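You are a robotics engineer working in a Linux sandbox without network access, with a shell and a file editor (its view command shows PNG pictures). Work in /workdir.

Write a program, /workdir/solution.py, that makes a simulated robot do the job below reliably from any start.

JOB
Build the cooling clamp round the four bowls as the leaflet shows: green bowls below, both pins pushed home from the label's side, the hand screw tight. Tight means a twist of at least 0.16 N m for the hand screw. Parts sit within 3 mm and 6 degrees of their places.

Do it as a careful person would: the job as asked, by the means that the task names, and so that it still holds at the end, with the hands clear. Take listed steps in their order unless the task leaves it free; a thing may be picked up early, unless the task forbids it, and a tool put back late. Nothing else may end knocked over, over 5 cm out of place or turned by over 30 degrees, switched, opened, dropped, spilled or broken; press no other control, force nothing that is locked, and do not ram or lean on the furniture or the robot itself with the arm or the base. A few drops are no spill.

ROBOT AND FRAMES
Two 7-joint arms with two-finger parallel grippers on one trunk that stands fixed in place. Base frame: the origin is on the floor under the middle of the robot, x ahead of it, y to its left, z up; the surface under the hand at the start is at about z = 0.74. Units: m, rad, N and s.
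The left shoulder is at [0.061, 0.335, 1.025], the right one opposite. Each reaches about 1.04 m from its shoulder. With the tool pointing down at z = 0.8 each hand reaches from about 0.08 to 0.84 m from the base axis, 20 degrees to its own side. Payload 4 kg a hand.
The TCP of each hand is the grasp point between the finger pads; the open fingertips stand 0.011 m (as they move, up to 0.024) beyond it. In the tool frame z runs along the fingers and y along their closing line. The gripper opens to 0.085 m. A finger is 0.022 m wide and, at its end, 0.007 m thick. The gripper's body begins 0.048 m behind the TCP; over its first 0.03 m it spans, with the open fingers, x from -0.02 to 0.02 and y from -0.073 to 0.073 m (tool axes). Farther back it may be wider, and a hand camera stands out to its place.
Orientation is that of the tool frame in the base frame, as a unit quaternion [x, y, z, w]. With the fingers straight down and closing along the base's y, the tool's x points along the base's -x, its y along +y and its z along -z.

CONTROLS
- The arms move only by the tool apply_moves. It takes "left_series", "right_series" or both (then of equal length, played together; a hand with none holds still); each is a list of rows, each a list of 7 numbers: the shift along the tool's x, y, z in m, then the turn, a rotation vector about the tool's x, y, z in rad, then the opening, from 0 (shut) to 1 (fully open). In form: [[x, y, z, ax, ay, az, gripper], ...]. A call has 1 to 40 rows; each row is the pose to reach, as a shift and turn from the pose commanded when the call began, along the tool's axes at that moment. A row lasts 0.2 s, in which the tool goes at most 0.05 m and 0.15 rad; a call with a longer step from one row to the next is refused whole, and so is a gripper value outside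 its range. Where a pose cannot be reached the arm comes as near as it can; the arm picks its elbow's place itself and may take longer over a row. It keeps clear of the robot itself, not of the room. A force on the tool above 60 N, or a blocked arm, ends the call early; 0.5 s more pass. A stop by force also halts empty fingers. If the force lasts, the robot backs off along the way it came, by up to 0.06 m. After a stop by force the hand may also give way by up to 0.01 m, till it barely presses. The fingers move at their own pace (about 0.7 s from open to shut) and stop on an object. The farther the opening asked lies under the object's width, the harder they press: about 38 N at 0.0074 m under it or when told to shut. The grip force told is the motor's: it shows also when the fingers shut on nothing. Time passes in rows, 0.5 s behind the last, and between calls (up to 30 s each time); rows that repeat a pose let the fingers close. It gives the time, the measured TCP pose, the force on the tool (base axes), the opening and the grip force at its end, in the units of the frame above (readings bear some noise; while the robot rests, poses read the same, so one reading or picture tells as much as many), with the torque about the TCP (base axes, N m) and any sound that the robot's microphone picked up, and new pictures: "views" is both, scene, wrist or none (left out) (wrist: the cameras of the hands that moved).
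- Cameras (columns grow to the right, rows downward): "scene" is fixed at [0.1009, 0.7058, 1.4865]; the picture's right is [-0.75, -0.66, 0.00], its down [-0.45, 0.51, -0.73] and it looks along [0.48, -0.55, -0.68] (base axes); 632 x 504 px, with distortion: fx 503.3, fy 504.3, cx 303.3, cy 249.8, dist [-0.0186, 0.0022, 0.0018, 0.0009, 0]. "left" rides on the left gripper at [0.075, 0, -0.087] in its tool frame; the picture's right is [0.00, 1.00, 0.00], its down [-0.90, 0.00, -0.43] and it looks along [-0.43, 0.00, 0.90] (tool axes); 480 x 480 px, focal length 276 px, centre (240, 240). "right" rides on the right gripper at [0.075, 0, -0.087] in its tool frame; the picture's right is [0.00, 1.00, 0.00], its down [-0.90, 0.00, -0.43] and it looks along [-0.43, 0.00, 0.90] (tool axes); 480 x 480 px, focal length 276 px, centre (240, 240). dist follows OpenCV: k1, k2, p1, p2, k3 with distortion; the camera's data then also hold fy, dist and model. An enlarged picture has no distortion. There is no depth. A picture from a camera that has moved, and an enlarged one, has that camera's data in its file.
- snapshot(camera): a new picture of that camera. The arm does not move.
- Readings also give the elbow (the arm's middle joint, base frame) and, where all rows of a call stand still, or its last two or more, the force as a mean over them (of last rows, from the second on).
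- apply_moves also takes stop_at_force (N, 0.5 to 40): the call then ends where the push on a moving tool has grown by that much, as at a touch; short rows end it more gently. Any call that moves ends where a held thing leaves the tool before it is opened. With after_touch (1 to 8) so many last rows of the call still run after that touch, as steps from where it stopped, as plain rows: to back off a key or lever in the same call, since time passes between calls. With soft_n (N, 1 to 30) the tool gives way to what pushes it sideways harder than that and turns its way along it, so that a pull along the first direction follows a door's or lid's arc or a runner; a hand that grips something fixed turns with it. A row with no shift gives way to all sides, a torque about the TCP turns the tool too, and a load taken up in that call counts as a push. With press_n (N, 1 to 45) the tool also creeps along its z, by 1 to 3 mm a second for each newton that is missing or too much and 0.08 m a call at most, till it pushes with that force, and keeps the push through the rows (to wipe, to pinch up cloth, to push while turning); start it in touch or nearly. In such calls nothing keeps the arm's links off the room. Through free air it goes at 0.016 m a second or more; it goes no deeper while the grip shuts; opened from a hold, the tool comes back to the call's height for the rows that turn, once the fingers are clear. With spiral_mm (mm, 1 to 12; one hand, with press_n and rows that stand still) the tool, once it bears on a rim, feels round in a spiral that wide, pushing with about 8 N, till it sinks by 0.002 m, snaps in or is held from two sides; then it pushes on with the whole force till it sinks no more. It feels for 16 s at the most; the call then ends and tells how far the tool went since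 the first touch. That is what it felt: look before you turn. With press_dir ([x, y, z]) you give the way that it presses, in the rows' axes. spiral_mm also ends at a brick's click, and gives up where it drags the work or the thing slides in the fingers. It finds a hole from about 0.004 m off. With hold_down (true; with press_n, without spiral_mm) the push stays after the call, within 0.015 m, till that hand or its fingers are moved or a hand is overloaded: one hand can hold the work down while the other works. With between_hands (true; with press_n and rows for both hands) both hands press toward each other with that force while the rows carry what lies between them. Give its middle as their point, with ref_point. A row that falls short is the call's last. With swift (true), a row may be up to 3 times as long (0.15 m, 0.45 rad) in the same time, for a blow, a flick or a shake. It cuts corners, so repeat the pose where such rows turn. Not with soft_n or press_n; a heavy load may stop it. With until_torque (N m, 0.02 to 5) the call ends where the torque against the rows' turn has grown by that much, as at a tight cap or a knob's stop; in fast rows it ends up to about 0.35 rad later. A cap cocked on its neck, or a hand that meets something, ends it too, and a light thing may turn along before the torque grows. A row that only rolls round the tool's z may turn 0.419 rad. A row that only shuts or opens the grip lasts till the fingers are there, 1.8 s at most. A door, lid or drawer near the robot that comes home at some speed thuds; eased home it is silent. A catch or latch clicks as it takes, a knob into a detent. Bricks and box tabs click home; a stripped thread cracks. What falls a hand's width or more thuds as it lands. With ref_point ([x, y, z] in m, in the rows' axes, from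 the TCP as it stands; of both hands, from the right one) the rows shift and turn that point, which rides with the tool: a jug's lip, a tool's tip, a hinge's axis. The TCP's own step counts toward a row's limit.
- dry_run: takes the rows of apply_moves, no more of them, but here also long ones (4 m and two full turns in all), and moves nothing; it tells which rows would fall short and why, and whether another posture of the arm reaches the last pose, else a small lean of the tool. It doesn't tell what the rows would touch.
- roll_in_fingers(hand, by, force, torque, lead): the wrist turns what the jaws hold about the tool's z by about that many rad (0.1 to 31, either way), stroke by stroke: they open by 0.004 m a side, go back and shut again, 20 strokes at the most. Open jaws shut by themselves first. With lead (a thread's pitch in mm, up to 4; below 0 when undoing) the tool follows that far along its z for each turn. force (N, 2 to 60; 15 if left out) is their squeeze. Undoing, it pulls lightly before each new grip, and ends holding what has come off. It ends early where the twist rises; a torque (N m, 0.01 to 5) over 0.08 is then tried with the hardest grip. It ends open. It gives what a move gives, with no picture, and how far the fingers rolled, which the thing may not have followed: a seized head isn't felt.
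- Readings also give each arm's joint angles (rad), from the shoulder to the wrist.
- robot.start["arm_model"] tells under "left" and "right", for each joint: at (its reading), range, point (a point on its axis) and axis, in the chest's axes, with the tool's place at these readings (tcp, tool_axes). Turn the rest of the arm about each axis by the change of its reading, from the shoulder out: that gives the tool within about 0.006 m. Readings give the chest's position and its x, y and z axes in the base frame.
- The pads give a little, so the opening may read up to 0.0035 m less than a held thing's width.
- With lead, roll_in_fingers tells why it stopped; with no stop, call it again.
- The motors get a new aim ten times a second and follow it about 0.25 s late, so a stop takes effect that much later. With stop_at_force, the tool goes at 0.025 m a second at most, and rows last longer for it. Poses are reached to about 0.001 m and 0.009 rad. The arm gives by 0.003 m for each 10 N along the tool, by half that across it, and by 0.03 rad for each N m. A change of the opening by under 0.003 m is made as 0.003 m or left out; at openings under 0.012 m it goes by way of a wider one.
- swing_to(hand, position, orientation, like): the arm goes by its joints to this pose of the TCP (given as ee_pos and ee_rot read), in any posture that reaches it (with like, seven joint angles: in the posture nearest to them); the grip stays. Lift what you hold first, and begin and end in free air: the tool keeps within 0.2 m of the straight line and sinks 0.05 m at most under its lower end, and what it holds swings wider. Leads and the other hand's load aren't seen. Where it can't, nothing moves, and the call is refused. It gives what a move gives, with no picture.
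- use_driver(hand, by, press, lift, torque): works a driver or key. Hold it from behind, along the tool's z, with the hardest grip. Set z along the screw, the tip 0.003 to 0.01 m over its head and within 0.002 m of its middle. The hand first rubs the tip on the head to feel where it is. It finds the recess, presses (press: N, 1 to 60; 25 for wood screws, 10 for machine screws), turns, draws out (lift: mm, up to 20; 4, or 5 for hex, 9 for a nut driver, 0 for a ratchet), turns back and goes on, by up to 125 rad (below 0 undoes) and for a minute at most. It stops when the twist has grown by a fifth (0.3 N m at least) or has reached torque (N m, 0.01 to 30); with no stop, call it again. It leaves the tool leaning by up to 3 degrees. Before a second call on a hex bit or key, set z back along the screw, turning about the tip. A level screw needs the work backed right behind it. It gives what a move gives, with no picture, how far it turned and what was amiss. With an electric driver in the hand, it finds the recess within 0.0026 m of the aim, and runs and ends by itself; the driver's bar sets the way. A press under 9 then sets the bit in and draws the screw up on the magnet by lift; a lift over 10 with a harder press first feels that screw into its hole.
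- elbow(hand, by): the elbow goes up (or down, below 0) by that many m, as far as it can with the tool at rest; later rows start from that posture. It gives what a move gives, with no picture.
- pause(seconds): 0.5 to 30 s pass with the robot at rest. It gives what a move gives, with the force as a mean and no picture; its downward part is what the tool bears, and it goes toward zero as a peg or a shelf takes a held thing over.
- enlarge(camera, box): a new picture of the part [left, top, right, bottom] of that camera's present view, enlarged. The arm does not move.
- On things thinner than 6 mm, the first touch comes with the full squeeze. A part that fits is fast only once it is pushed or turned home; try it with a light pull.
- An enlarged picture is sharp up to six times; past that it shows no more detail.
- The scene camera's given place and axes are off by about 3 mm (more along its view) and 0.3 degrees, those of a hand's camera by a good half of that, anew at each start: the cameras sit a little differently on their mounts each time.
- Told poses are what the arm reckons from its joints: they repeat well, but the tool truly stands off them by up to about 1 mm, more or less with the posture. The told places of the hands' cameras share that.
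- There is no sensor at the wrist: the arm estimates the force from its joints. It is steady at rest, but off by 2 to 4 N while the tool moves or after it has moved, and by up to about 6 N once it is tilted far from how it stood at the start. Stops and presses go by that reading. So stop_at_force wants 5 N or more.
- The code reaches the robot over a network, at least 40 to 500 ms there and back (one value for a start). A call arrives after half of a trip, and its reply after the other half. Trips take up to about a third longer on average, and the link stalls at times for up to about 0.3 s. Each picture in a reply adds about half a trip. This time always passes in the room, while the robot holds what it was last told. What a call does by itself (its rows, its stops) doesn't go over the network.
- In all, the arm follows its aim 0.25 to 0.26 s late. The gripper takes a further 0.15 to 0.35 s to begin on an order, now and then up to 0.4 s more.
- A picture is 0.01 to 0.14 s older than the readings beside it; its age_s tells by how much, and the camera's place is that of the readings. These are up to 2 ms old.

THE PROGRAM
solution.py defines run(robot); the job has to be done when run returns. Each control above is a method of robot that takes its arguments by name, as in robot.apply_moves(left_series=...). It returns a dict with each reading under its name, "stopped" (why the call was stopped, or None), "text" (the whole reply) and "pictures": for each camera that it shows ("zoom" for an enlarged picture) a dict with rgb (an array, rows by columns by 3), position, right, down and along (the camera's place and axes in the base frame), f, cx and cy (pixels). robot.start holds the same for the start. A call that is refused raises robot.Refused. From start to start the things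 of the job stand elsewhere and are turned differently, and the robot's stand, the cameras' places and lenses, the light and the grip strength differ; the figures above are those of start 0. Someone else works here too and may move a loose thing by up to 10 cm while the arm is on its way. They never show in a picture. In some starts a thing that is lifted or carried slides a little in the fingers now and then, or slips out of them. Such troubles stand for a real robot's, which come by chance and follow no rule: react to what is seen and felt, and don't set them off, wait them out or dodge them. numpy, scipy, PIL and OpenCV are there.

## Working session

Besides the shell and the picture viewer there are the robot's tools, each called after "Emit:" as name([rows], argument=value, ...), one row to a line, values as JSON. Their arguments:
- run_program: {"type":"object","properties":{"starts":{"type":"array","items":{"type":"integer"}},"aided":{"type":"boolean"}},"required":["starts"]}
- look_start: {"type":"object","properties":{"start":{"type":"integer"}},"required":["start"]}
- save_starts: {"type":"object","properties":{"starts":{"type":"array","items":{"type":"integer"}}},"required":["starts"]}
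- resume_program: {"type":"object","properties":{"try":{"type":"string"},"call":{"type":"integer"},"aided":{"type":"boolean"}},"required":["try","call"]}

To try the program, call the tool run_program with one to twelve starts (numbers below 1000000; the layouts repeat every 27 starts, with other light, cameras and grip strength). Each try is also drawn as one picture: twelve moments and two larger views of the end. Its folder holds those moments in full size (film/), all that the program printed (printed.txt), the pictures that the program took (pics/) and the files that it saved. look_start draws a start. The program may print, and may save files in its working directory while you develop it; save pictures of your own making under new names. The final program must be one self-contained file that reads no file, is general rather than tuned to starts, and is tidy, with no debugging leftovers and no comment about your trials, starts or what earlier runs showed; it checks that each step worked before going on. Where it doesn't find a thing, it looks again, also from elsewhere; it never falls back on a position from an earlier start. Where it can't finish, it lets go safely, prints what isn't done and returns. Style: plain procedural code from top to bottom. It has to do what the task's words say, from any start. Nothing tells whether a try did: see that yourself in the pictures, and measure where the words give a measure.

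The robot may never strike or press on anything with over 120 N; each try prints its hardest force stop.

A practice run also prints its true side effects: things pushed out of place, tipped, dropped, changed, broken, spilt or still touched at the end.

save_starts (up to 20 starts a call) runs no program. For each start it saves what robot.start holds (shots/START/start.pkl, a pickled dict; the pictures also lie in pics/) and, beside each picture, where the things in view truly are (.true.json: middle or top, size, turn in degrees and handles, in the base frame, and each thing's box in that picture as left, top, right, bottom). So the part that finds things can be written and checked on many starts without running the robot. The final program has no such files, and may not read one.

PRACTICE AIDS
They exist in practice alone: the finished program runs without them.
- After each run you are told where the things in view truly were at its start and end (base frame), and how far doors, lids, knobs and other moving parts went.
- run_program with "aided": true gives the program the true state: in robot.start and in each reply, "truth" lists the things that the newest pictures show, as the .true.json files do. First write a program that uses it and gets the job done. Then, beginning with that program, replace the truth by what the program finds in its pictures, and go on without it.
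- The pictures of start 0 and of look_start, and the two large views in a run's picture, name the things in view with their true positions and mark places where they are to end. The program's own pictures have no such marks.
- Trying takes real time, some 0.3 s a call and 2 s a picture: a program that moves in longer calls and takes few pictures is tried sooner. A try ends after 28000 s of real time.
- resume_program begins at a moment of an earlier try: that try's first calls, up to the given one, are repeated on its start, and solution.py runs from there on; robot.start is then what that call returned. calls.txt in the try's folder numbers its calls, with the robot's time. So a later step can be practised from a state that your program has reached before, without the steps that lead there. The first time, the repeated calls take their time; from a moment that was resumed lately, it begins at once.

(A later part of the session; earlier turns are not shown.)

```bash
cd /workdir; cat dev/src/a_core.py dev/src/b_models.py
```

```text
"""Builds the cooling clamp: rods, bowls, former, yoke, pins and hand screw, in the leaflet's order."""

import cv2
import numpy as np
from scipy.spatial.transform import Rotation

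X, Y, Z = np.eye(3)

# What the program knows about the robot and the room at the moment.
state = {}


# ---------------------------------------------------------------- geometry

def unit(vector):
    return vector / np.linalg.norm(vector, axis=-1, keepdims=True)


def turn(axis, degrees):
    return Rotation.from_rotvec(np.radians(degrees) * np.asarray(axis, float)).as_matrix()


def heading(degrees):
    return np.array([np.cos(np.radians(degrees)), np.sin(np.radians(degrees)), 0.0])


def bearing(vector):
    return np.degrees(np.arctan2(vector[1], vector[0]))


def wrapped(angle, period=360.0):
    return (angle + period / 2) % period - period / 2


def flat(vector):
    return np.hypot(vector[0], vector[1])


def frame(position, axes=None):
    pose = np.eye(4)
    pose[:3, 3] = position
    if axes is not None:
        pose[:3, :3] = axes
    return pose


def carry(pose, points):
    return np.asarray(points, float) @ pose[:3, :3].T + pose[:3, 3]


def tilt(pose):
    return np.degrees(np.arccos(np.clip(pose[2, 2], -1, 1)))


# ---------------------------------------------------------------- pictures

def colours(rgb):
    """Brightness, red over green and blue over green, all as logarithms."""
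    logs = np.log(np.asarray(rgb, np.float32) + 8)
    return np.dstack([logs.mean(2), logs[..., 0] - logs[..., 1], logs[..., 2] - logs[..., 1]])


def grey_level(rgb):
    """The colour of the plain grey table top, which serves as the white balance."""
    colour = colours(cv2.blur(rgb, (5, 5)))[:260].reshape(-1, 3)
    grey = colour[(np.abs(colour[:, 1]) < 0.12) & (np.abs(colour[:, 2] + 0.06) < 0.15) & (colour[:, 0] > 4.2)]
    return np.median(grey, axis=0) if len(grey) > 500 else np.array([4.9, -0.02, -0.07])


def make_view(picture, grey, eye):
    """A picture ready for measuring. "cover" holds the height of whatever is known to block each pixel."""
    return {"colour": colours(picture["rgb"]) - grey.astype(np.float32),
            "cover": np.zeros(picture["rgb"].shape[:2], np.float32),
            "eye": np.array(eye),
            "axes": unit(np.array([picture["right"], picture["down"], picture["along"]], float)),
            "f": picture["f"], "centre": np.array([picture["cx"], picture["cy"]]) - 0.5}


def project(view, points):
    local = (np.asarray(points) - view["eye"]) @ view["axes"].T
    return view["centre"] + view["f"] * local[..., :2] / np.maximum(local[..., 2:], 0.01)


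def sample(image, pixels):
    pixels = np.asarray(pixels, np.float32)
    grid = pixels.reshape(-1, pixels.shape[-2], 2)
    values = cv2.remap(image, grid[..., 0], grid[..., 1], cv2.INTER_LINEAR, borderMode=cv2.BORDER_REPLICATE)
    return values.reshape(pixels.shape[:-1] + image.shape[2:])


def nearest(image, pixels):
    column, row = np.moveaxis(np.rint(pixels).astype(int), -1, 0)
    return image[row.clip(0, image.shape[0] - 1), column.clip(0, image.shape[1] - 1)]


def visible(view, points, pixels):
    inside = np.all((pixels > 3) & (pixels < np.array(view["cover"].shape[::-1]) - 4), axis=-1)
    return inside & (nearest(view["cover"], pixels) < points[..., 2] + 0.002)


def paint(image, pixels, value):
    hull = cv2.convexHull(np.rint(pixels).clip(-20000, 20000).astype(np.int32))
    np.maximum(image, cv2.fillConvexPoly(np.zeros_like(image), hull, float(value)), out=image)


def behind(view, solids):
    """The view with the pixels that these solids block marked as covered."""
    cover = view["cover"].copy()
    for points in solids:
        ahead = (points - view["eye"]) @ view["axes"][2] > 0.02
        if ahead.sum() > 2:
            paint(cover, project(view, points[ahead]), points[:, 2].max())
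    return {**view, "cover": cover}


# ---------------------------------------------------------------- fitting outlines to pictures
# An outline is an array with one row for each point on an edge: the point, the edge's direction, and
# the mix of colours that is stronger on the edge's left than on its right (zero for any contrast).

ANY, DARK, BLACK = (0, 0, 0), (-0.7, 0, 0), (-0.6, -0.5, 0.4)
BLUE, RED, GREEN, YELLOW = (0, -0.7, 0.7), (0, 1, 0), (0, -0.8, -0.3), (0, 0, -0.8)
PALE, PALE_ON_BLUE, BRASS_ON_RED = (0.3, -0.7, 0.7), (0.4, 0.6, 0), (0.2, -0.6, -0.6)


def edge(start, end, mix, count):
    start, end = np.asarray(start, float), np.asarray(end, float)
    points = start + np.linspace(0.08, 0.92, count)[:, None] * (end - start)
    return np.hstack([points, np.tile([*unit(end - start), *mix], (count, 1))])


def loop(points, mix):
    """A closed curve that runs anticlockwise as seen from above."""
    directions = unit(np.roll(points, -1, 0) - np.roll(points, 1, 0))
    return np.hstack([points, directions, np.tile(mix, (len(points), 1))])


def circle(centre, radius, mix, count):
    angles = np.arange(count) * 2 * np.pi / count
    return loop(centre + np.reshape(radius, (-1, 1)) * np.c_[np.cos(angles), np.sin(angles), 0 * angles], mix)


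def rectangle(centre, half_x, half_y, mix, step):
    c = np.add(centre, np.array([[1, -1, 0], [1, 1, 0], [-1, 1, 0], [-1, -1, 0]]) * [half_x, half_y, 0])
    return np.vstack([edge(c[i - 1], c[i], mix, 2 + int(flat(c[i] - c[i - 1]) / step)) for i in range(4)])


def prism_ends(eye, section, bottom, top):
    """The stretches of an upright prism's two end faces that bound it as the eye sees it."""
    front = np.sum((eye - section[:, :3]) * np.cross(section[:, 3:6], Z), axis=1) > 0
    ends = []
    for height, face_shows in ((top, eye[2] > top), (bottom, eye[2] < bottom)):
        rows = section[front != face_shows].copy()
        rows[:, 2] = height
        rows[:, 3:6] *= 1 if eye[2] > height else -1
        ends.append(rows)
    return np.vstack(ends)


def cylinder_sides(eye, radius, bottom, top, mix, count):
    """The two sides of a cylinder round the z axis as the eye sees them."""
    toward = unit(eye * [1, 1, 0] + 1e-9)
    sine = min(radius / (flat(eye) + 1e-9), 0.99)
    right = radius * (sine * toward + np.sqrt(1 - sine ** 2) * np.cross(Z, toward))
    left = 2 * radius * sine * toward - right
    return np.vstack([edge(bottom * Z + right, top * Z + right, mix, count),
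                      edge(top * Z + left, bottom * Z + left, mix, count)])


def edge_profiles(view, pixels, normals, mixes, reach):
    """For each point of an outline, the contrast at the steps of a line across it."""
    step = max(reach / 16, 0.5)
    colour = cv2.GaussianBlur(view["colour"], (0, 0), max(0.7, 0.7 * step))
    steps = np.arange(-18, 19) * step
    along = normals[:, ::-1] * [1, -1] * max(step, 1.0)
    across = pixels[:, None] + steps[:, None] * normals[:, None]
    lines = np.mean([sample(colour, across + k * along[:, None]) for k in (-2, -1, 0, 1, 2)], axis=0)
    drop = lines[:, :-4] + lines[:, 1:-3] - lines[:, 3:-1] - lines[:, 4:]
    contrast = np.where(mixes.any(1)[:, None], np.einsum("ntc,nc->nt", drop, mixes).clip(0),
                        np.linalg.norm(drop * [0.7, 1, 1], axis=2))
    return contrast / 2, step


def nudged(pose, moves):
    """The pose after a shift (first three numbers) and a turn about its origin (last three)."""
    return frame(pose[:3, 3] + moves[:3], Rotation.from_rotvec(moves[3:]).as_matrix() @ pose[:3, :3])


def freedoms(shifts, turns=()):
    """The ways in which a pose may be wrong: shifts in m and turns in degrees, each as a vector."""
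    return np.array([[*s, 0, 0, 0] for s in shifts] + [[0, 0, 0, *np.radians(t)] for t in turns])


def edge_evidence(views, outline, pose, ways, spread):
    """Contrast profiles across the outline, and how many steps each way of moving shifts each point."""
    profiles, slopes, sizes = [], [], []
    for view in views:
        rows = outline(carry(np.linalg.inv(pose), view["eye"]))
        points = carry(pose, rows[:, :3])
        pixels = project(view, points)
        seen = visible(view, points, pixels)
        if seen.sum() < 4:
            continue
        rows, points, pixels = rows[seen], points[seen], pixels[seen]
        directions = unit(project(view, points + 1e-4 * rows[:, 3:6] @ pose[:3, :3].T) - pixels)
        normals = directions[:, ::-1] * [-1, 1]
        moved = [project(view, carry(nudged(pose, 0.01 * way), rows[:, :3])) for way in ways]
        slope = np.einsum("wnc,nc->nw", 100 * (moved - pixels), normals)
        reach = np.clip(1.3 * np.percentile(np.linalg.norm(slope * spread, axis=1), 85), 5, 120)
        contrast, step = edge_profiles(view, pixels, normals, rows[:, 6:], reach)
        profiles.append(contrast)
        slopes.append(slope / step)
        sizes.append(step * np.linalg.norm(points - view["eye"], axis=1) / view["f"])
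    if sum(map(len, profiles)) < 12:
        return None
    return np.vstack(profiles), np.vstack(slopes), np.concatenate(sizes)


def fit(views, outline, pose, ways, faint=0.06, slack=0.0006):
    """Moves a part's outline onto the edges in the views.

    Gives the pose, and the share of the outline in sight that lies within `slack` of an edge
    with more than the contrast `faint`.
    """
    dice = np.random.default_rng(0)
    total = np.zeros(len(ways))
    support = 0.0
    for spread in (1.0, 0.4, 0.15, 0.0, 0.0):
        evidence = edge_evidence(views, outline, pose, ways, spread)
        if evidence is None:
            return pose, 0.0
        contrast, slopes, sizes = evidence
        rows = np.arange(len(contrast))
        move = np.zeros(len(ways))
        if spread:
            merit = np.pad(contrast / (contrast + 0.5 * contrast.max(1, keepdims=True) + 2 * faint), ((0, 0), (1, 1)))
            for width in spread * np.array([0.6, 0.3, 0.12, 0.05]):
                trials = move + np.vstack([np.zeros(len(ways)), dice.normal(0, width, (700, len(ways)))])
                places = np.clip(np.rint(trials @ slopes.T + 17), 0, 34).astype(int)
                move = trials[np.argmax(merit[rows, places].mean(1) - 0.01 * ((total + trials) ** 2).sum(1))]
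        else:
            peak = np.argmax(contrast * np.exp(-0.5 * ((np.arange(33) - 16) / 4.0) ** 2), axis=1).clip(1, 31)
            before, top, after = (contrast[rows, peak + k] for k in (-1, 0, 1))
            offsets = peak - 16 + (0.5 * (after - before) / np.maximum(2 * top - before - after, 1e-6)).clip(-1, 1)
            clear = (top > faint) * top / (top + 2 * faint)
            allowed = np.maximum(2.5, slack / sizes)
            for _ in range(6):
                misses = offsets - slopes @ move
                weighted = slopes.T * clear * np.clip(1 - (misses / (1.5 * allowed)) ** 2, 0, 1) ** 2 / allowed ** 2
                move = np.linalg.solve(weighted @ slopes + np.eye(len(ways)), weighted @ offsets - total)
            support = np.mean((top > faint) & (np.abs(misses) < allowed))
        pose = nudged(pose, move @ ways)
        total += move
    return pose, support


# ---------------------------------------------------------------- outlines of the parts

SOCKETS = np.array([[1, -1, 0], [1, 1, 0], [-1, 1, 0], [-1, -1, 0]]) * 0.0515
POSTS = np.array([[0, -0.102, 0], [0, 0.102, 0]])


def pads_outline(eye):
    """The open finger pads in the tool's frame."""
    edges = []
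    for side in (1, -1):
        shape = [((0.011, 0.0490, 0.0076), (0.011, 0.0435, 0.0076)),
                 ((0.007, 0.0423, 0.0098), (-0.007, 0.0423, 0.0098)),
                 ((-0.011, 0.0429, 0.006), (-0.011, 0.0429, -0.022)),
                 ((0.011, 0.0442, 0.007), (0.011, 0.0442, -0.025)),
                 ((0.011, 0.0494, 0.007), (0.011, 0.0494, -0.025)),
                 ((0.011, 0.0495, -0.0265), (0.011, 0.0445, -0.0265))]
        edges += [edge(np.multiply(a, (1, side, 1)), np.multiply(b, (1, side, 1)), ANY, 10) for a, b in shape]
    return np.vstack(edges)


def base_outline(eye):
    """Origin: the middle of the plate's top. The label is on the side of -x."""
    edges = [prism_ends(eye, rectangle(0 * Z, 0.0716, 0.1215, BLUE, 0.007), -0.010, -0.0006),
             rectangle((-0.0609, 0, -0.0003), 0.0072, 0.0351, PALE_ON_BLUE, 0.007)]
    edges += [circle(socket + 0.0228 * Z, 0.005, DARK, 10) for socket in SOCKETS]
    edges += [rectangle(post + 0.1155 * Z, 0.0078, 0.0078, ANY, 0.0045) for post in POSTS]
    return np.vstack(edges)


def rod_outline(eye):
    """Origin: the middle of the lower end."""
    return np.vstack([cylinder_sides(eye, 0.005, 0.001, 0.074, ANY, 16),
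                      prism_ends(eye, circle(0 * Z, 0.0047, ANY, 24), 0.0004, 0.0746)])


def standing_rod_outline(eye):
    """A rod in its holder."""
    return np.vstack([cylinder_sides(eye, 0.005, 0.03, 0.074, ANY, 5), circle(0.0745 * Z, 0.0048, PALE, 20),
                      circle(0.0247 * Z, 0.013, ANY, 16)])


def green_outline(eye):
    """Origin: the middle of the rim."""
    return circle(0 * Z, 0.0656, GREEN, 72)


def gold_outline(eye):
    return circle(0 * Z, 0.0656, YELLOW, 72)


def former_outline(eye):
    """Origin: the middle of the knob's top."""
    return np.vstack([circle(-0.027 * Z, 0.0516, ANY, 56), circle(0 * Z, 0.0167, ANY, 24)])


def yoke_outline(eye):
    """Origin: the middle of the top face, with y along the bar."""
    edges = [prism_ends(eye, rectangle(0 * Z, 0.0159, 0.1196, RED, 0.0065), -0.0138, -0.0003),
             circle(0 * Z, 0.0112, BRASS_ON_RED, 20)]
    return np.vstack(edges + [rectangle(post, 0.0087, 0.0087, ANY, 0.005) for post in POSTS])


def pin_outline(eye):
    """Origin: where the shaft leaves the head. The tip is on the side of -z."""
    return np.vstack([prism_ends(eye, circle(0 * Z, 0.0062, YELLOW, 20), 0.0002, 0.0168),
                      cylinder_sides(eye, 0.0064, 0, 0.016, YELLOW, 6),
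                      cylinder_sides(eye, 0.003, -0.045, -0.004, ANY, 10),
                      prism_ends(eye, circle(0 * Z, 0.0011, ANY, 10), -0.0499, -0.049)[5:]])


def screw_outline(eye):
    """Origin: the middle of the knob's top, with a lobe along x."""
    lobes = 0.0185 + 0.00136 * np.cos(np.arange(72) * np.pi / 6)
    return prism_ends(eye, circle(0 * Z, lobes, BLACK, 72), -0.0123, -0.0013)


def fallen_screw_outline(eye):
    """A screw on its side, whose lobes may point any way."""
    return np.vstack([prism_ends(eye, circle(0 * Z, 0.0186, BLACK, 28), -0.0123, -0.0013),
                      cylinder_sides(eye, 0.0186, -0.0123, -0.0013, BLACK, 3),
                      cylinder_sides(eye, 0.004, -0.041, -0.026, ANY, 6)])


# ---------------------------------------------------------------- the room that the parts take up

def drum(radius, bottom, top, centre=0 * Z, top_radius=None):
    return np.vstack([circle(centre + bottom * Z, radius, ANY, 16),
                      circle(centre + top * Z, top_radius or radius, ANY, 16)])[:, :3]


def block(low, high):
    return np.array(np.meshgrid(*zip(low, high))).reshape(3, -1).T


BOWL_SOLID = [drum(0.039, -0.033, 0.001, top_radius=0.068)]
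SOLIDS = {
    "base": [block((-0.072, -0.122, -0.01), (0.072, 0.122, 0))]
            + [block(post - (0.012, 0.012, 0), post + (0.012, 0.012, 0.082)) for post in POSTS]
            + [block(post + (-0.008, -0.008, 0.082), post + (0.008, 0.008, 0.116)) for post in POSTS]
            + [drum(0.011, 0, 0.024, socket) for socket in SOCKETS],
    "rod": [drum(0.0055, 0, 0.075)],
    "green bowl": BOWL_SOLID,
    "gold bowl": BOWL_SOLID,
    "former": [drum(0.036, -0.056, -0.027, top_radius=0.053), drum(0.0185, -0.027, 0)],
    "yoke": [block((-0.016, y, -0.014), (0.016, y + 0.04, 0)) for y in np.arange(-0.12, 0.1, 0.04)],
    "pin": [drum(0.007, 0, 0.018), drum(0.0035, -0.05, 0)],
    "screw": [drum(0.02, -0.014, 0), drum(0.0045, -0.042, -0.014)],
}


LABEL = block((-0.071, -0.038, 0), (-0.051, 0.038, 0.008))
HOLDERS = {"rod": drum(0.013, 0, 0.025), "screw": drum(0.011, 0, 0.02),
           "pin": block((-0.012, -0.008, 0), (0.012, 0.008, 0.015))}


def solids_of(kind, pose):
    return [carry(pose, points) for points in SOLIDS[kind]]


def fingertip(gap):
    """How far the fingertips stand beyond the TCP."""
    return 0.0235 - 0.0125 * (gap / 0.085) ** 1.7


def finger_solids(gap):
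    """The fingers and the palm in the tool's frame."""
    inner, tip = gap / 2, fingertip(gap)
    pad = block((-0.0115, inner, tip - 0.038), (0.0115, inner + 0.0075, tip))
    back = np.vstack([block((-0.008, inner + 0.005, tip - 0.014), (0.008, inner + 0.014, tip - 0.008)),
                      block((-0.014, inner, tip - 0.052), (0.014, inner + 0.022, tip - 0.036))])
    links = np.vstack([block((-0.02, inner, tip - 0.05), (0.02, inner + 0.033, tip - 0.047)),
                       block((-0.02, 0.005, -0.075), (0.02, 0.064 + 0.11 * gap, -0.06))])
    palm = block((-0.02, -0.03, -0.075), (0.02, 0.03, -0.048))
    return [part * [1, side, 1] for part in (pad, back, links) for side in (1, -1)] + [palm]
```

```bash
cd /workdir; cat dev/src/c_find.py dev/src/d_motion.py
```

```text
# ---------------------------------------------------------------- finding parts in a view

# For each kind of part: its outline, a point on it, the colour that shows there (limits for brightness,
# red over green and blue over green), the faintest edge that counts, and how true the outline is (m).
LOOKS = {
    "base": (base_outline, (0, 0.09, 0), ((-2, 1), (-1, -0.17), (-0.08, 1)), 0.08, 0.0006),
    "rod": (rod_outline, (0, 0, 0.073), ((-1.2, 2), (-0.2, 0.15), (-0.28, 0.2)), 0.04, 0.0005),
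    "green bowl": (green_outline, (0, 0, -0.01), ((-3, 2), (-2, -0.1), (-2, -0.1)), 0.1, 0.0014),
    "gold bowl": (gold_outline, (0, 0, -0.01), ((-3, 2), (0, 0.4), (-2, -0.42)), 0.08, 0.0014),
    "former": (former_outline, (0, 0, 0), ((-1.2, 0.5), (0.12, 0.45), (-0.62, -0.18)), 0.025, 0.0008),
    "yoke": (yoke_outline, (0, 0.05, 0), ((-2, 1), (0.55, 3), (-0.4, 1)), 0.1, 0.0006),
    "pin": (pin_outline, (0, 0, 0.009), ((-1, 1), (0.05, 0.45), (-3, -0.75)), 0.05, 0.0005),
    "screw": (screw_outline, (0, 0, -0.003), ((-3, -0.65), (-0.13, 0.13), (-0.17, 0.17)), 0.1, 0.0007),
}


def has_colour(view, kind, points):
    pixels = project(view, points)
    low, high = np.transpose(LOOKS[kind][2])
    colour = nearest(cv2.blur(view["colour"], (3, 3)), pixels)
    return visible(view, points, pixels) & np.all((colour > low) & (colour < high), axis=-1)


def scan(view, kind, outline, rests):
    """Slides the part over the work area in each of its resting poses and gives the best matches."""
    colour = cv2.GaussianBlur(view["colour"], (0, 0), 1.2)
    slope_x, slope_y = (cv2.Sobel(colour, cv2.CV_32F, dx, 1 - dx) / 2 for dx in (1, 0))
    step = 0.002 if kind in ("rod", "pin", "screw", "former") else 0.004
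    grid = np.array(np.meshgrid(np.arange(*state["area"][0], step), np.arange(*state["area"][1], step), 0))
    grid = grid.reshape(3, -1).T
    faint = LOOKS[kind][3]
    matches = []
    for rest in rests:
        shifts = grid[has_colour(view, kind, grid + carry(rest, LOOKS[kind][1]))]
        tiles = np.floor(shifts[:, 0] / 0.04) * 1000 + np.floor(shifts[:, 1] / 0.04)
        for tile in np.unique(tiles):
            here = shifts[tiles == tile]
            pose = frame(here.mean(0)) @ rest
            rows = outline(carry(np.linalg.inv(pose), view["eye"]))
            rows = rows[::1 + len(rows) // 70]
            middle = carry(pose, rows[:, :3])
            along = unit(project(view, middle + 1e-4 * rows[:, 3:6] @ pose[:3, :3].T) - project(view, middle))
            points = here[:, None] + carry(rest, rows[:, :3])
            pixels = project(view, points)
            dx, dy = nearest(slope_x, pixels), nearest(slope_y, pixels)
            across, lengthwise = dx * along[:, 1:] - dy * along[:, :1], dx * along[:, :1] + dy * along[:, 1:]
            mixes = rows[:, 6:]
            contrast = np.where(mixes.any(1), (across * mixes).sum(2) - np.abs((lengthwise * mixes).sum(2)),
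                                np.linalg.norm(across, axis=2) - 1.5 * np.linalg.norm(lengthwise, axis=2)).clip(0)
            seen = visible(view, points, pixels)
            score = (seen * contrast / (contrast + faint)).sum(1) / np.maximum(seen.sum(1), 0.7 * len(rows))
            matches.append((score.max(), frame(here[score.argmax()]) @ rest))
    best = []
    for score, pose in sorted(matches, key=lambda match: -match[0]):
        middle = carry(pose, SOLIDS[kind][0].mean(0))
        if score > 0.2 and len(best) < 8 and all(flat(middle - other) > 0.02 for other, _, _ in best):
            best.append((middle, score, pose))
    return [(score, pose) for _, score, pose in best]


def fit_part(views, kind, pose, ways, outline=None):
    return fit(views, outline or LOOKS[kind][0], pose, ways, *LOOKS[kind][3:])


# ---------------------------------------------------------------- readings and cameras

HANDS = ("left", "right")
SIDE = {"left": 1, "right": -1}


def other(hand):
    return HANDS[hand == "left"]


def command(name, **arguments):
    try:
        reply = getattr(state["robot"], name)(**arguments)
    except state["robot"].Refused as refusal:
        raise RuntimeError(f"the robot refused a move ({refusal})") from None
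    state["reading"].update(reply)
    return reply


def tool_pose(hand):
    reading = state["reading"]
    return frame(reading[hand + "_ee_pos"], Rotation.from_quat(reading[hand + "_ee_rot"]).as_matrix())


def finger_gap(hand):
    return state["reading"][hand + "_finger_gap"]


def force_on(hand):
    return np.array(state["reading"][hand + "_ft_force"])


def hand_view(hand, picture):
    camera, tool = state["camera"][hand], tool_pose(hand)
    view = make_view(picture, camera["grey"], carry(tool, camera["eye"]))
    return behind(view, [carry(tool, points) for points in finger_solids(finger_gap(hand))])


def calibrate_camera(hand, picture):
    """Finds where the camera really sits on the hand from where it sees the open finger pads."""
    tool, grey = tool_pose(hand), grey_level(picture["rgb"])
    view = make_view(picture, grey, picture["position"])
    seen, support = fit([view], pads_outline, tool, freedoms(0.005 * np.eye(3), [0.5 * view["axes"][2]]))
    shift = tool[:3, 3] - seen[:3, 3] if support > 0.75 else 0
    state["camera"][hand] = {"grey": grey, "f": view["f"], "centre": view["centre"],
                             "eye": carry(np.linalg.inv(tool), view["eye"] + shift),
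                             "axes": view["axes"] @ tool[:3, :3]}
    return support > 0.75


def look(hand, points=None, margin=0.01):
    """A new view from the hand's camera, enlarged round the points if any are given."""
    if points is None:
        return hand_view(hand, command("snapshot", camera=hand)["pictures"][hand])
    camera = state["camera"][hand]
    local = carry(np.linalg.inv(tool_pose(hand)), np.vstack(points))
    pixels = project(camera, local).clip(0, 480)
    border = margin * camera["f"] / np.linalg.norm(local - camera["eye"], axis=1).min()
    size = int(np.clip(np.ptp(pixels, axis=0).max() + 2 * border, 80, 480))
    left, top = (int(np.clip(c - size / 2, 0, 480 - size)) for c in (pixels.min(0) + pixels.max(0)) / 2)
    reply = command("enlarge", camera=hand, box=[left, top, left + size, top + size])
    return hand_view(hand, reply["pictures"]["zoom"])


# ---------------------------------------------------------------- moving the arms

def tool_axes(yaw, pitch=0.0, roll=0.0):
    """Fingers straight down, then rolled, pitched so that they point ahead, and turned by the yaw."""
    return turn(Z, yaw) @ turn(Y, -pitch) @ turn(X, roll) @ np.diag([-1.0, 1.0, -1.0])


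def lean_and_yaw(hand, pose):
    """Splits the tool's orientation into a lean and a yaw within the range of that hand's wrist."""
    lean = np.cross(-Z, pose[:3, 2])
    lean *= np.arccos(np.clip(-pose[2, 2], -1, 1)) / (np.linalg.norm(lean) + 1e-9)
    upright = Rotation.from_rotvec(-lean).apply(-pose[:3, 0])
    return lean, wrapped(bearing(upright) - 110 * SIDE[hand]) + 110 * SIDE[hand]


def between(hand, start, end, share):
    (lean_a, yaw_a), (lean_b, yaw_b) = lean_and_yaw(hand, start), lean_and_yaw(hand, end)
    axes = Rotation.from_rotvec(lean_a + share * (lean_b - lean_a)).as_matrix()
    return frame(start[:3, 3] + share * (end[:3, 3] - start[:3, 3]), axes @ tool_axes(yaw_a + share * (yaw_b - yaw_a)))


def line(hand, start, end, step, turn_step=7.0):
    """Poses along the straight way from start to end, without the start."""
    (lean_a, yaw_a), (lean_b, yaw_b) = lean_and_yaw(hand, start), lean_and_yaw(hand, end)
    angle = abs(yaw_b - yaw_a) + np.degrees(np.linalg.norm(lean_b - lean_a))
    count = 1 + int(max(np.linalg.norm(end[:3, 3] - start[:3, 3]) / step, angle / turn_step))
    return [between(hand, start, end, (i + 1) / count) for i in range(count)]


def rows_for(hand, poses):
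    back = np.linalg.inv(tool_pose(hand))
    return [[*move[:3, 3], *Rotation.from_matrix(move[:3, :3]).as_rotvec(), state["opening"][hand]]
            for move in (back @ pose for pose in poses)]


def glide(hand, *poses, step=0.035, **options):
    """Moves in straight lines through the poses. Gives the reason if the robot stopped on the way."""
    path = [tool_pose(hand)]
    for pose in poses:
        path += line(hand, path[-1], pose, step)
    size = 24 if step > 0.01 else 36
    for first in range(1, len(path), size):
        stretch = path[first:first + size]
        stretch = (line(hand, tool_pose(hand), stretch[0], max(step, 0.02)) + stretch[1:])[:39]
        stopped = command("apply_moves", **{hand + "_series": rows_for(hand, stretch + stretch[-1:])}, **options)["stopped"]
        if stopped:
            return stopped
    return None


def is_at(hand, pose, distance, degrees):
    miss = np.linalg.inv(tool_pose(hand)) @ pose
    return np.linalg.norm(miss[:3, 3]) < distance and np.degrees(Rotation.from_matrix(miss[:3, :3]).magnitude()) < degrees


def settle(hand, pose):
    """Goes to a pose nearby, and corrects once more if the arm ends up beside it."""
    for _ in range(2):
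        glide(hand, pose, step=0.012)
        check_load(hand)
        if is_at(hand, pose, 0.0006, 0.35):
            break


def raised(pose, height):
    return frame(height * Z) @ pose


def set_gap(hand, gap):
    state["opening"][hand] = float(np.clip(gap / 0.085, 0, 1))
    command("apply_moves", **{hand + "_series": [[0.0] * 6 + [state["opening"][hand]]] * 4})


def from_shoulder(hand, pose):
    """The vector from the shoulder to the middle of the wrist."""
    return carry(pose, (0, 0, -0.3095)) - state["shoulder"][hand]


def strain(hand, pose):
    """A cost that grows toward the ends of the arm's reach and of the wrist's turn; infinite beyond them."""
    arm = from_shoulder(hand, pose)
    length = np.linalg.norm(arm)
    yaw = SIDE[hand] * (lean_and_yaw(hand, pose)[1] - np.clip(bearing(arm), -50, 50))
    if not 0.275 < length < 0.728 or not -35 < yaw < 270:
        return np.inf
    return max(0, length - 0.66) / 0.03 + max(0, 0.36 - length) / 0.04 + max(0, -10 - yaw) / 15


def within_reach(hand, pose):
    """The pose, shifted as little as needed to lie well inside the arm's reach."""
    arm = from_shoulder(hand, pose)
    near, far = (np.sqrt(max(length ** 2 - arm[2] ** 2, 0)) for length in (0.31, 0.725))
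    return frame((np.clip(flat(arm), near, far) - flat(arm)) * unit(arm * [1, 1, 0])) @ pose


# ---------------------------------------------------------------- keeping clear of things

CELL, CORNER = 0.002, np.array([0.1, -0.75])


def built_solids(kinds):
    return [points for kind, place in state["built"] if kind in kinds for points in solids_of(kind, state["base"] @ place)]


def obstacles(without=None):
    """The solids of everything known on the table, but for one loose thing and the bowls that a former sits in."""
    kinds = [kind for kind in SOLIDS if not ("bowl" in kind and without and without["kind"] == "former")]
    solids = [] if state["base"] is None else solids_of("base", state["base"]) + built_solids(kinds)
    return solids + [points for thing in state["things"] if thing is not without
                     for points in solids_of(thing["kind"], thing["pose"])]


def height_map(solids, ground):
    heights = np.full((850, 500), ground, np.float32)
    for points in solids:
        paint(heights, (points[:, :2] - CORNER) / CELL, points[:, 2].max())
    return heights


def widened(heights, margin):
    size = 2 * round(margin / CELL) + 1
    return cv2.dilate(heights, cv2.getStructuringElement(cv2.MORPH_ELLIPSE, (size, size)))


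def depth_in(heights, points):
    """How far the lowest of the points lies under the height map."""
    return np.max(nearest(heights, (points[:, :2] - CORNER) / CELL) - points[:, 2])


def hand_points(gap, load=()):
    """Points all over the gripper, its camera and the solids that it carries, in the tool's frame."""
    solids = finger_solids(gap) + [block((0.03, -0.046, -0.125), (0.098, 0.046, -0.083)),
                                   drum(0.046, -0.2, -0.085), *load]
    shares = np.linspace(0, 1, 5)[:, None, None, None]
    points = np.vstack([(solid[:, None] * shares + solid[None, ::2] * (1 - shares)).reshape(-1, 3) for solid in solids])
    return np.unique(np.round(points / 0.001), axis=0) * 0.001


def wrist_bent_back(hand):
    return state["reading"][hand + "_joint angles"][5] < 0.25


def untangle(hand):
    """Goes up into free air and swings the arm back into its usual posture."""
    here, height = tool_pose(hand), state["board"] + 0.27
    glide(hand, within_reach(hand, raised(here, max(0.01, height - here[2, 3]))))
    goal = within_reach(hand, frame((0.48, here[1, 3], height + 0.03), tool_axes(60 * SIDE[hand])))
    command("swing_to", hand=hand, position=list(goal[:3, 3]), like=state["posture"][hand],
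            orientation=list(Rotation.from_matrix(goal[:3, :3]).as_quat()))


def best_option(options, gap, solids, ground, approach=0.0):
    """Picks from (cost, hand, tool pose) one that the arm reaches with room all round the hand."""
    heights = height_map(solids, ground) - 0.003
    margins = [widened(heights, margin) for margin in (0.002, 0.004, 0.008, 0.012)]
    points = hand_points(gap)
    points = np.vstack([points - back * Z for back in np.unique([0, approach / 2, approach])])
    ranked = []
    for cost, hand, pose in options:
        cost += state["whim"] * state["dice"].random() + max(strain(hand, pose), strain(hand, raised(pose @ frame(-approach * Z), 0.02)))
        if np.isfinite(cost):
            world = carry(pose, points)
            tight = sum(depth_in(margin, world) > 0 for margin in margins)
            ranked.append((cost + (0, 0.7, 2.5, 5, 10 + 1000 * depth_in(heights, world))[tight], hand, pose))
    for cost, hand, pose in sorted(ranked, key=lambda option: option[0])[:6]:
        way = [within_reach(hand, raised(p, 0.06)) for p in line(hand, tool_pose(hand), pose, 0.15, 40)] + [pose]
        if cost < 18 and "short" not in command("dry_run", **{hand + "_series": rows_for(hand, way)})["text"]:
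            return hand, pose
    raise RuntimeError("no hand gets there")


def free_heights():
    """How high the hand has to be over each spot to pass well clear of everything."""
    return widened(height_map(obstacles(), state["board"] + 0.02), 0.018) + 0.012


def loaded_hand_points(hand):
    load = state["load"][hand]
    return hand_points(max(finger_gap(hand), 0.085 * state["opening"][hand]),
                       solids_of(load["kind"], load["pose"]) if load else ())


def with_room(hand, pose):
    """The pose, raised as far as needed to be well clear of everything."""
    return raised(pose, max(0, depth_in(free_heights(), carry(pose, loaded_hand_points(hand))) - 0.006))


def travel(hand, goal):
    """Goes up as far as the things on the way need, across, and down to the goal."""
    for attempt in range(2):
        if attempt or wrist_bent_back(hand) and goal[2, 2] < -0.85:
            untangle(hand)
        points, heights, start = loaded_hand_points(hand), free_heights(), tool_pose(hand)
        way = [start] + [within_reach(hand, pose) for pose in line(hand, start, goal, 0.012, 3)[:-1]] + [goal]
        needed = np.array([pose[2, 3] + depth_in(heights, carry(pose, points)) for pose in way])
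        cruise = np.minimum(np.maximum.accumulate(needed), np.maximum.accumulate(needed[::-1])[::-1])
        cruise = cv2.dilate(cruise[None], np.ones((1, 7)))[0]
        way = [within_reach(hand, raised(pose, max(0, height - pose[2, 3]))) for pose, height in zip(way, cruise)]
        glide(hand, *way[:-1:2], way[-1], goal, step=0.026 if state["load"][hand] else 0.035)
        check_load(hand)
        if is_at(hand, goal, 0.012, 5):
            return
    raise RuntimeError(f"the {hand} hand did not get where it was sent")


def park(hand):
    """Takes the hand up and to its own side, out of the other one's way."""
    middle = 0.0 if state["base"] is None else state["base"][1, 3]
    if SIDE[hand] * (tool_pose(hand)[1, 3] - middle) < 0.25 or tool_pose(hand)[2, 3] < state["board"] + 0.2:
        travel(hand, frame((0.52, middle + 0.38 * SIDE[hand], state["board"] + 0.28), tool_axes(45 * SIDE[hand])))
```

```bash
cd /workdir; cat dev/src/e_stock.py
```

```text
# ---------------------------------------------------------------- keeping track of the loose parts
# A thing is a part that is not built in: its kind, its pose and the outline by which it is known.

COUNT = {"rod": 4, "green bowl": 2, "gold bowl": 2, "former": 1, "yoke": 1, "pin": 2, "screw": 1}
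GOOD_FIT = 0.7


def spun(height, axes, first, last, step):
    return [frame(height * Z, turn(Z, angle) @ axes) for angle in np.arange(first, last, step)]


def resting_ways(kind):
    """How a part may be at rest: (outline, poses), first as it is laid out and then as it may have fallen."""
    board, upright, outline = state["board"], np.eye(3), LOOKS[kind][0]
    if kind == "rod":
        return [(standing_rod_outline, [frame(board * Z)]), (outline, spun(board + 0.01, turn(Y, -90), 0, 180, 4))]
    if kind == "former":
        return [(outline, [frame((board + 0.056) * Z)]), (outline, [frame((board + z) * Z) for z in (0.07, 0.085, 0.1)])]
    if kind == "yoke":
        return [(outline, spun(board + 0.014, upright, -90, 90, 3)),
                (outline, [pose for z in (0.04, 0.07, 0.1, 0.13) for pose in spun(board + z, upright, -90, 90, 5)])]
    if kind == "pin":
        return [(outline, spun(board + 0.014, turn(Y, -90), -24, 25, 12)),
                (outline, spun(board + 0.01, turn(Y, -88), 0, 360, 8))]
    if kind == "screw":
        return [(outline, spun(board + 0.046, upright, 0, 60, 15)),
                (fallen_screw_outline, spun(board + 0.022, turn(Y, -63), 0, 360, 12))]
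    leaning = [pose for z, lean in ((0.032, 16), (0.05, 20), (0.065, 35), (0.085, 25), (0.11, 25))
               for pose in spun(board + z, turn(Y, lean), 0, 360, 45)]
    return [(outline, [frame((board + 0.0325) * Z)]), (outline, leaning)]


def loose_ways(thing, eye, reach, rough):
    """The ways in which a thing may be off its supposed pose, as judged from this eye."""
    kind, pose = thing["kind"], thing["pose"]
    depth, lean = (1.5 * reach, 7) if "bowl" in kind else (0.7 * reach, 1.5)
    if rough:
        depth, lean = 0.012, 10
    axis = pose[:3, 2]
    if abs(axis[2]) < 0.7:
        turns = [6 * Z, lean * unit(np.cross(axis, Z))]
    else:
        turns = [lean * X, lean * Y] + {"yoke": [3 * axis], "screw": [10 * axis]}.get(kind, [])
    ways = freedoms([reach * X, reach * Y, depth * unit(pose[:3, 3] - eye)], turns)
    ways[:, :3] += np.cross(ways[:, 3:], pose[:3, 3] - middle_of(kind, pose)) * (kind in ("rod", "pin"))
    return ways


def middle_of(kind, pose):
    return np.vstack(solids_of(kind, pose)).mean(0)


def missing(kind):
    placed = sum(name == kind for name, _ in state["built"])
    return COUNT[kind] - placed - sum(thing["kind"] == kind for thing in state["things"])


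def forget(thing):
    state["things"] = [t for t in state["things"] if t is not thing]


def already_known(thing):
    """Whether a thing that was just found is one of the parts that are known to be there."""
    kind = thing["kind"]
    poses = [t["pose"] for t in state["things"] if t["kind"] == kind and t is not thing]
    poses += [state["base"] @ place for name, place in state["built"] if name == kind]
    gaps = [middle_of(kind, thing["pose"]) - middle_of(kind, pose) for pose in poses]
    return any(flat(gap) < 0.01 and gap[2] < (0.0022 if "bowl" in kind else 0.02) for gap in gaps)


def in_sight(view, thing):
    """The share of a thing's outline that the view can show."""
    pose = thing["pose"]
    points = carry(pose, thing["outline"](carry(np.linalg.inv(pose), view["eye"]))[:, :3])
    return visible(view, points, project(view, points)).mean()


def measure(views, thing, reach, needed=GOOD_FIT, rough=False, keep=True):
    """Fits a thing to the views and takes its pose from them. Tells whether it is there."""
    views = [behind(view, obstacles(thing)) for view in views]
    found = dict(thing)
    for _ in range(1 + rough):
        ways = loose_ways(found, views[-1]["eye"], reach, rough)
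        found["pose"], support = fit_part(views, thing["kind"], found["pose"], ways, thing["outline"])
    if support < needed or in_sight(views[-1], found) < 0.35:
        return False
    if keep:
        thing["pose"] = found["pose"]
    return True


def look_at(hand, thing, margin=0.012):
    return look(hand, solids_of(thing["kind"], thing["pose"]), margin)


def go_to_see(hand, thing, height, slants, last_eye=None):
    """Takes the camera to a place above a thing from which little of it is hidden, other than the last eye's."""
    camera, middle = state["camera"][hand], middle_of(thing["kind"], thing["pose"])
    options = []
    for slant in slants:
        for yaw in range(-135, 136, 30):
            eye = middle + height * (Z - np.tan(np.radians(slant)) * heading(yaw))
            pose = frame(eye, tool_axes(yaw, slant - 12)) @ frame(-camera["eye"])
            view = {**camera, "eye": eye, "axes": camera["axes"] @ pose[:3, :3].T,
                    "cover": np.zeros((480, 480), np.float32)}
            cost = abs(yaw - lean_and_yaw(hand, tool_pose(hand))[1]) / 90
            cost += 6 * (1 - in_sight(behind(view, obstacles(thing)), thing))
            if last_eye is not None:
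                cost += 15 * max(0, 0.45 - np.linalg.norm(unit(eye - middle) - unit(last_eye - middle)))
            options.append((cost, hand, pose))
    state["opening"][hand] = 1.0
    travel(hand, best_option(options, 0.085, obstacles(), state["board"])[1])


def survey(hand, thing):
    """Measures a thing that may lie anyhow, from two sides. Tells whether it is there."""
    views = []
    for _ in range(2):
        go_to_see(hand, thing, 0.25, (0, 15, 28), views[0]["eye"] if views else None)
        views.append(look_at(hand, thing, 0.025))
        if not measure(views, thing, 0.005, GOOD_FIT - 0.1, rough=True):
            return False
    return True


def take_stock(hand, kinds, fallen=False):
    """Forgets the things that have left their places in the hand's view, and looks there for missing ones."""
    view = look(hand)
    kinds = list(kinds)
    for thing in list(state["things"]):
        if in_sight(behind(view, obstacles(thing)), thing) > 0.8 and not measure([view], thing, 0.003, keep=False) \
                and not measure([look_at(hand, thing)], thing, 0.004):
            forget(thing)
            kinds.append(thing["kind"])
    news = []
    for kind in (kind for kind in COUNT if kind in kinds):
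        for outline, rests in resting_ways(kind)[:1 + (fallen or "bowl" in kind)]:
            known = behind(view, obstacles() + [carry(state["base"], LABEL)])
            for score, pose in scan(known, kind, outline, rests) if missing(kind) else ():
                thing = {"kind": kind, "outline": outline, "pose": pose}
                rough = fallen or "bowl" in kind
                if missing(kind) and score > 0.4 and measure([view], thing, 0.004, GOOD_FIT - 0.12, rough) \
                        and not already_known(thing) and measure([look_at(hand, thing)], thing, 0.003, rough=rough):
                    state["things"].append(thing)
                    news.append(thing)
    return view, news


def lookouts():
    """Hands and poses from which the cameras, between them, see the whole work area."""
    middle = state["base"][:3, 3] if state["base"] is not None else np.array([0.55, 0.08, 0])
    stands = [("right", 0.05, -0.27), ("left", 0.02, 0.0), ("left", 0.05, 0.34), ("left", 0.05, 0.47),
              ("right", 0.05, -0.41), ("right", 0.02, -0.17), ("left", 0.02, 0.2), ("right", 0.02, -0.02),
              ("right", -0.1, -0.28), ("right", -0.1, -0.08), ("left", -0.1, 0.1), ("left", -0.1, 0.38),
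              ("right", 0.14, -0.12), ("left", 0.14, 0.14)]
    return [(hand, within_reach(hand, frame((middle[0] + x, middle[1] + y, state["board"] + 0.3),
                                            tool_axes(90 * SIDE[hand])))) for hand, x, y in stands]


def go_to_lookout(hand, pose):
    park(other(hand))
    state["opening"][hand] = 1.0
    travel(hand, pose)


def search(kind, place):
    """A loose part of this kind: one that was just lost if it turns up, else the nearest to the base."""
    lost = state["lost"].pop(kind, None)
    known = [thing["pose"][:3, 3] for thing in state["things"] if thing["kind"] == kind]
    spot = lost if lost is not None else min(known, key=lambda p: flat(p - state["base"][:3, 3]), default=None)
    stands = lookouts()
    if spot is not None:
        stands.sort(key=lambda stand: flat((stand[1][:3, 3] - spot) * [0.5, 1, 0] - 0.03 * SIDE[stand[0]] * Y))
    for number, (hand, pose) in enumerate(stands):
        go_to_lookout(hand, pose)
        view, news = take_stock(hand, [kind], fallen=True)
        if lost is not None and missing(kind) and number in (1, 4):
            news.append({"kind": kind, "outline": LOOKS[kind][0], "pose": state["base"] @ place})
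            state["things"].append(news[-1])
        for thing in news:
            if not survey(hand, thing) or already_known(thing):
                forget(thing)
            elif thing["kind"] == kind:
                return thing
        if lost is None or number > 3 or not missing(kind):
            things = [thing for thing in state["things"] if thing["kind"] == kind and in_sight(view, thing) > 0.7]
            for thing in sorted(things, key=lambda t: flat(t["pose"][:3, 3] - state["base"][:3, 3])):
                if measure([look_at(hand, thing)], thing, 0.004):
                    return thing
    raise RuntimeError(f"no loose {kind} can be found")


# ---------------------------------------------------------------- keeping track of the base

def fit_base(views, pose, reach):
    blocking = solids_of("base", pose)[1:5] + [points for kind, place in state["built"]
                                               for points in solids_of(kind, pose @ place)]
    views = [behind(view, blocking) for view in views]
    return fit_part(views, "base", pose, freedoms([reach * X, reach * Y, 0.3 * reach * Z], [400 * reach * Z]))


def find_base(view):
    """Looks for the base anywhere in the view. Tells whether it is there."""
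    for _, pose in scan(view, "base", base_outline, spun(state["board"] + 0.01, np.eye(3), -45, 46, 3))[:3]:
        pose, support = fit_base([view], pose, 0.005)
        if support > GOOD_FIT and in_sight(view, {"outline": base_outline, "pose": pose}) > 0.5:
            state["base"] = pose
            return True
    return False


def search_base():
    stands = lookouts()
    for hand, pose in stands[1:2] + stands[5:] + stands[:5]:
        if not state["load"][hand]:
            go_to_lookout(hand, pose)
            if find_base(look(hand)):
                return
    raise RuntimeError("the base cannot be found")


def update_base(view):
    """Takes the base's pose from the view, and tells whether that shows it where it was."""
    pose, support = fit_base([view], state["base"], 0.004)
    if support > GOOD_FIT - 0.1:
        state["base"] = pose
    return support > GOOD_FIT - 0.1
```

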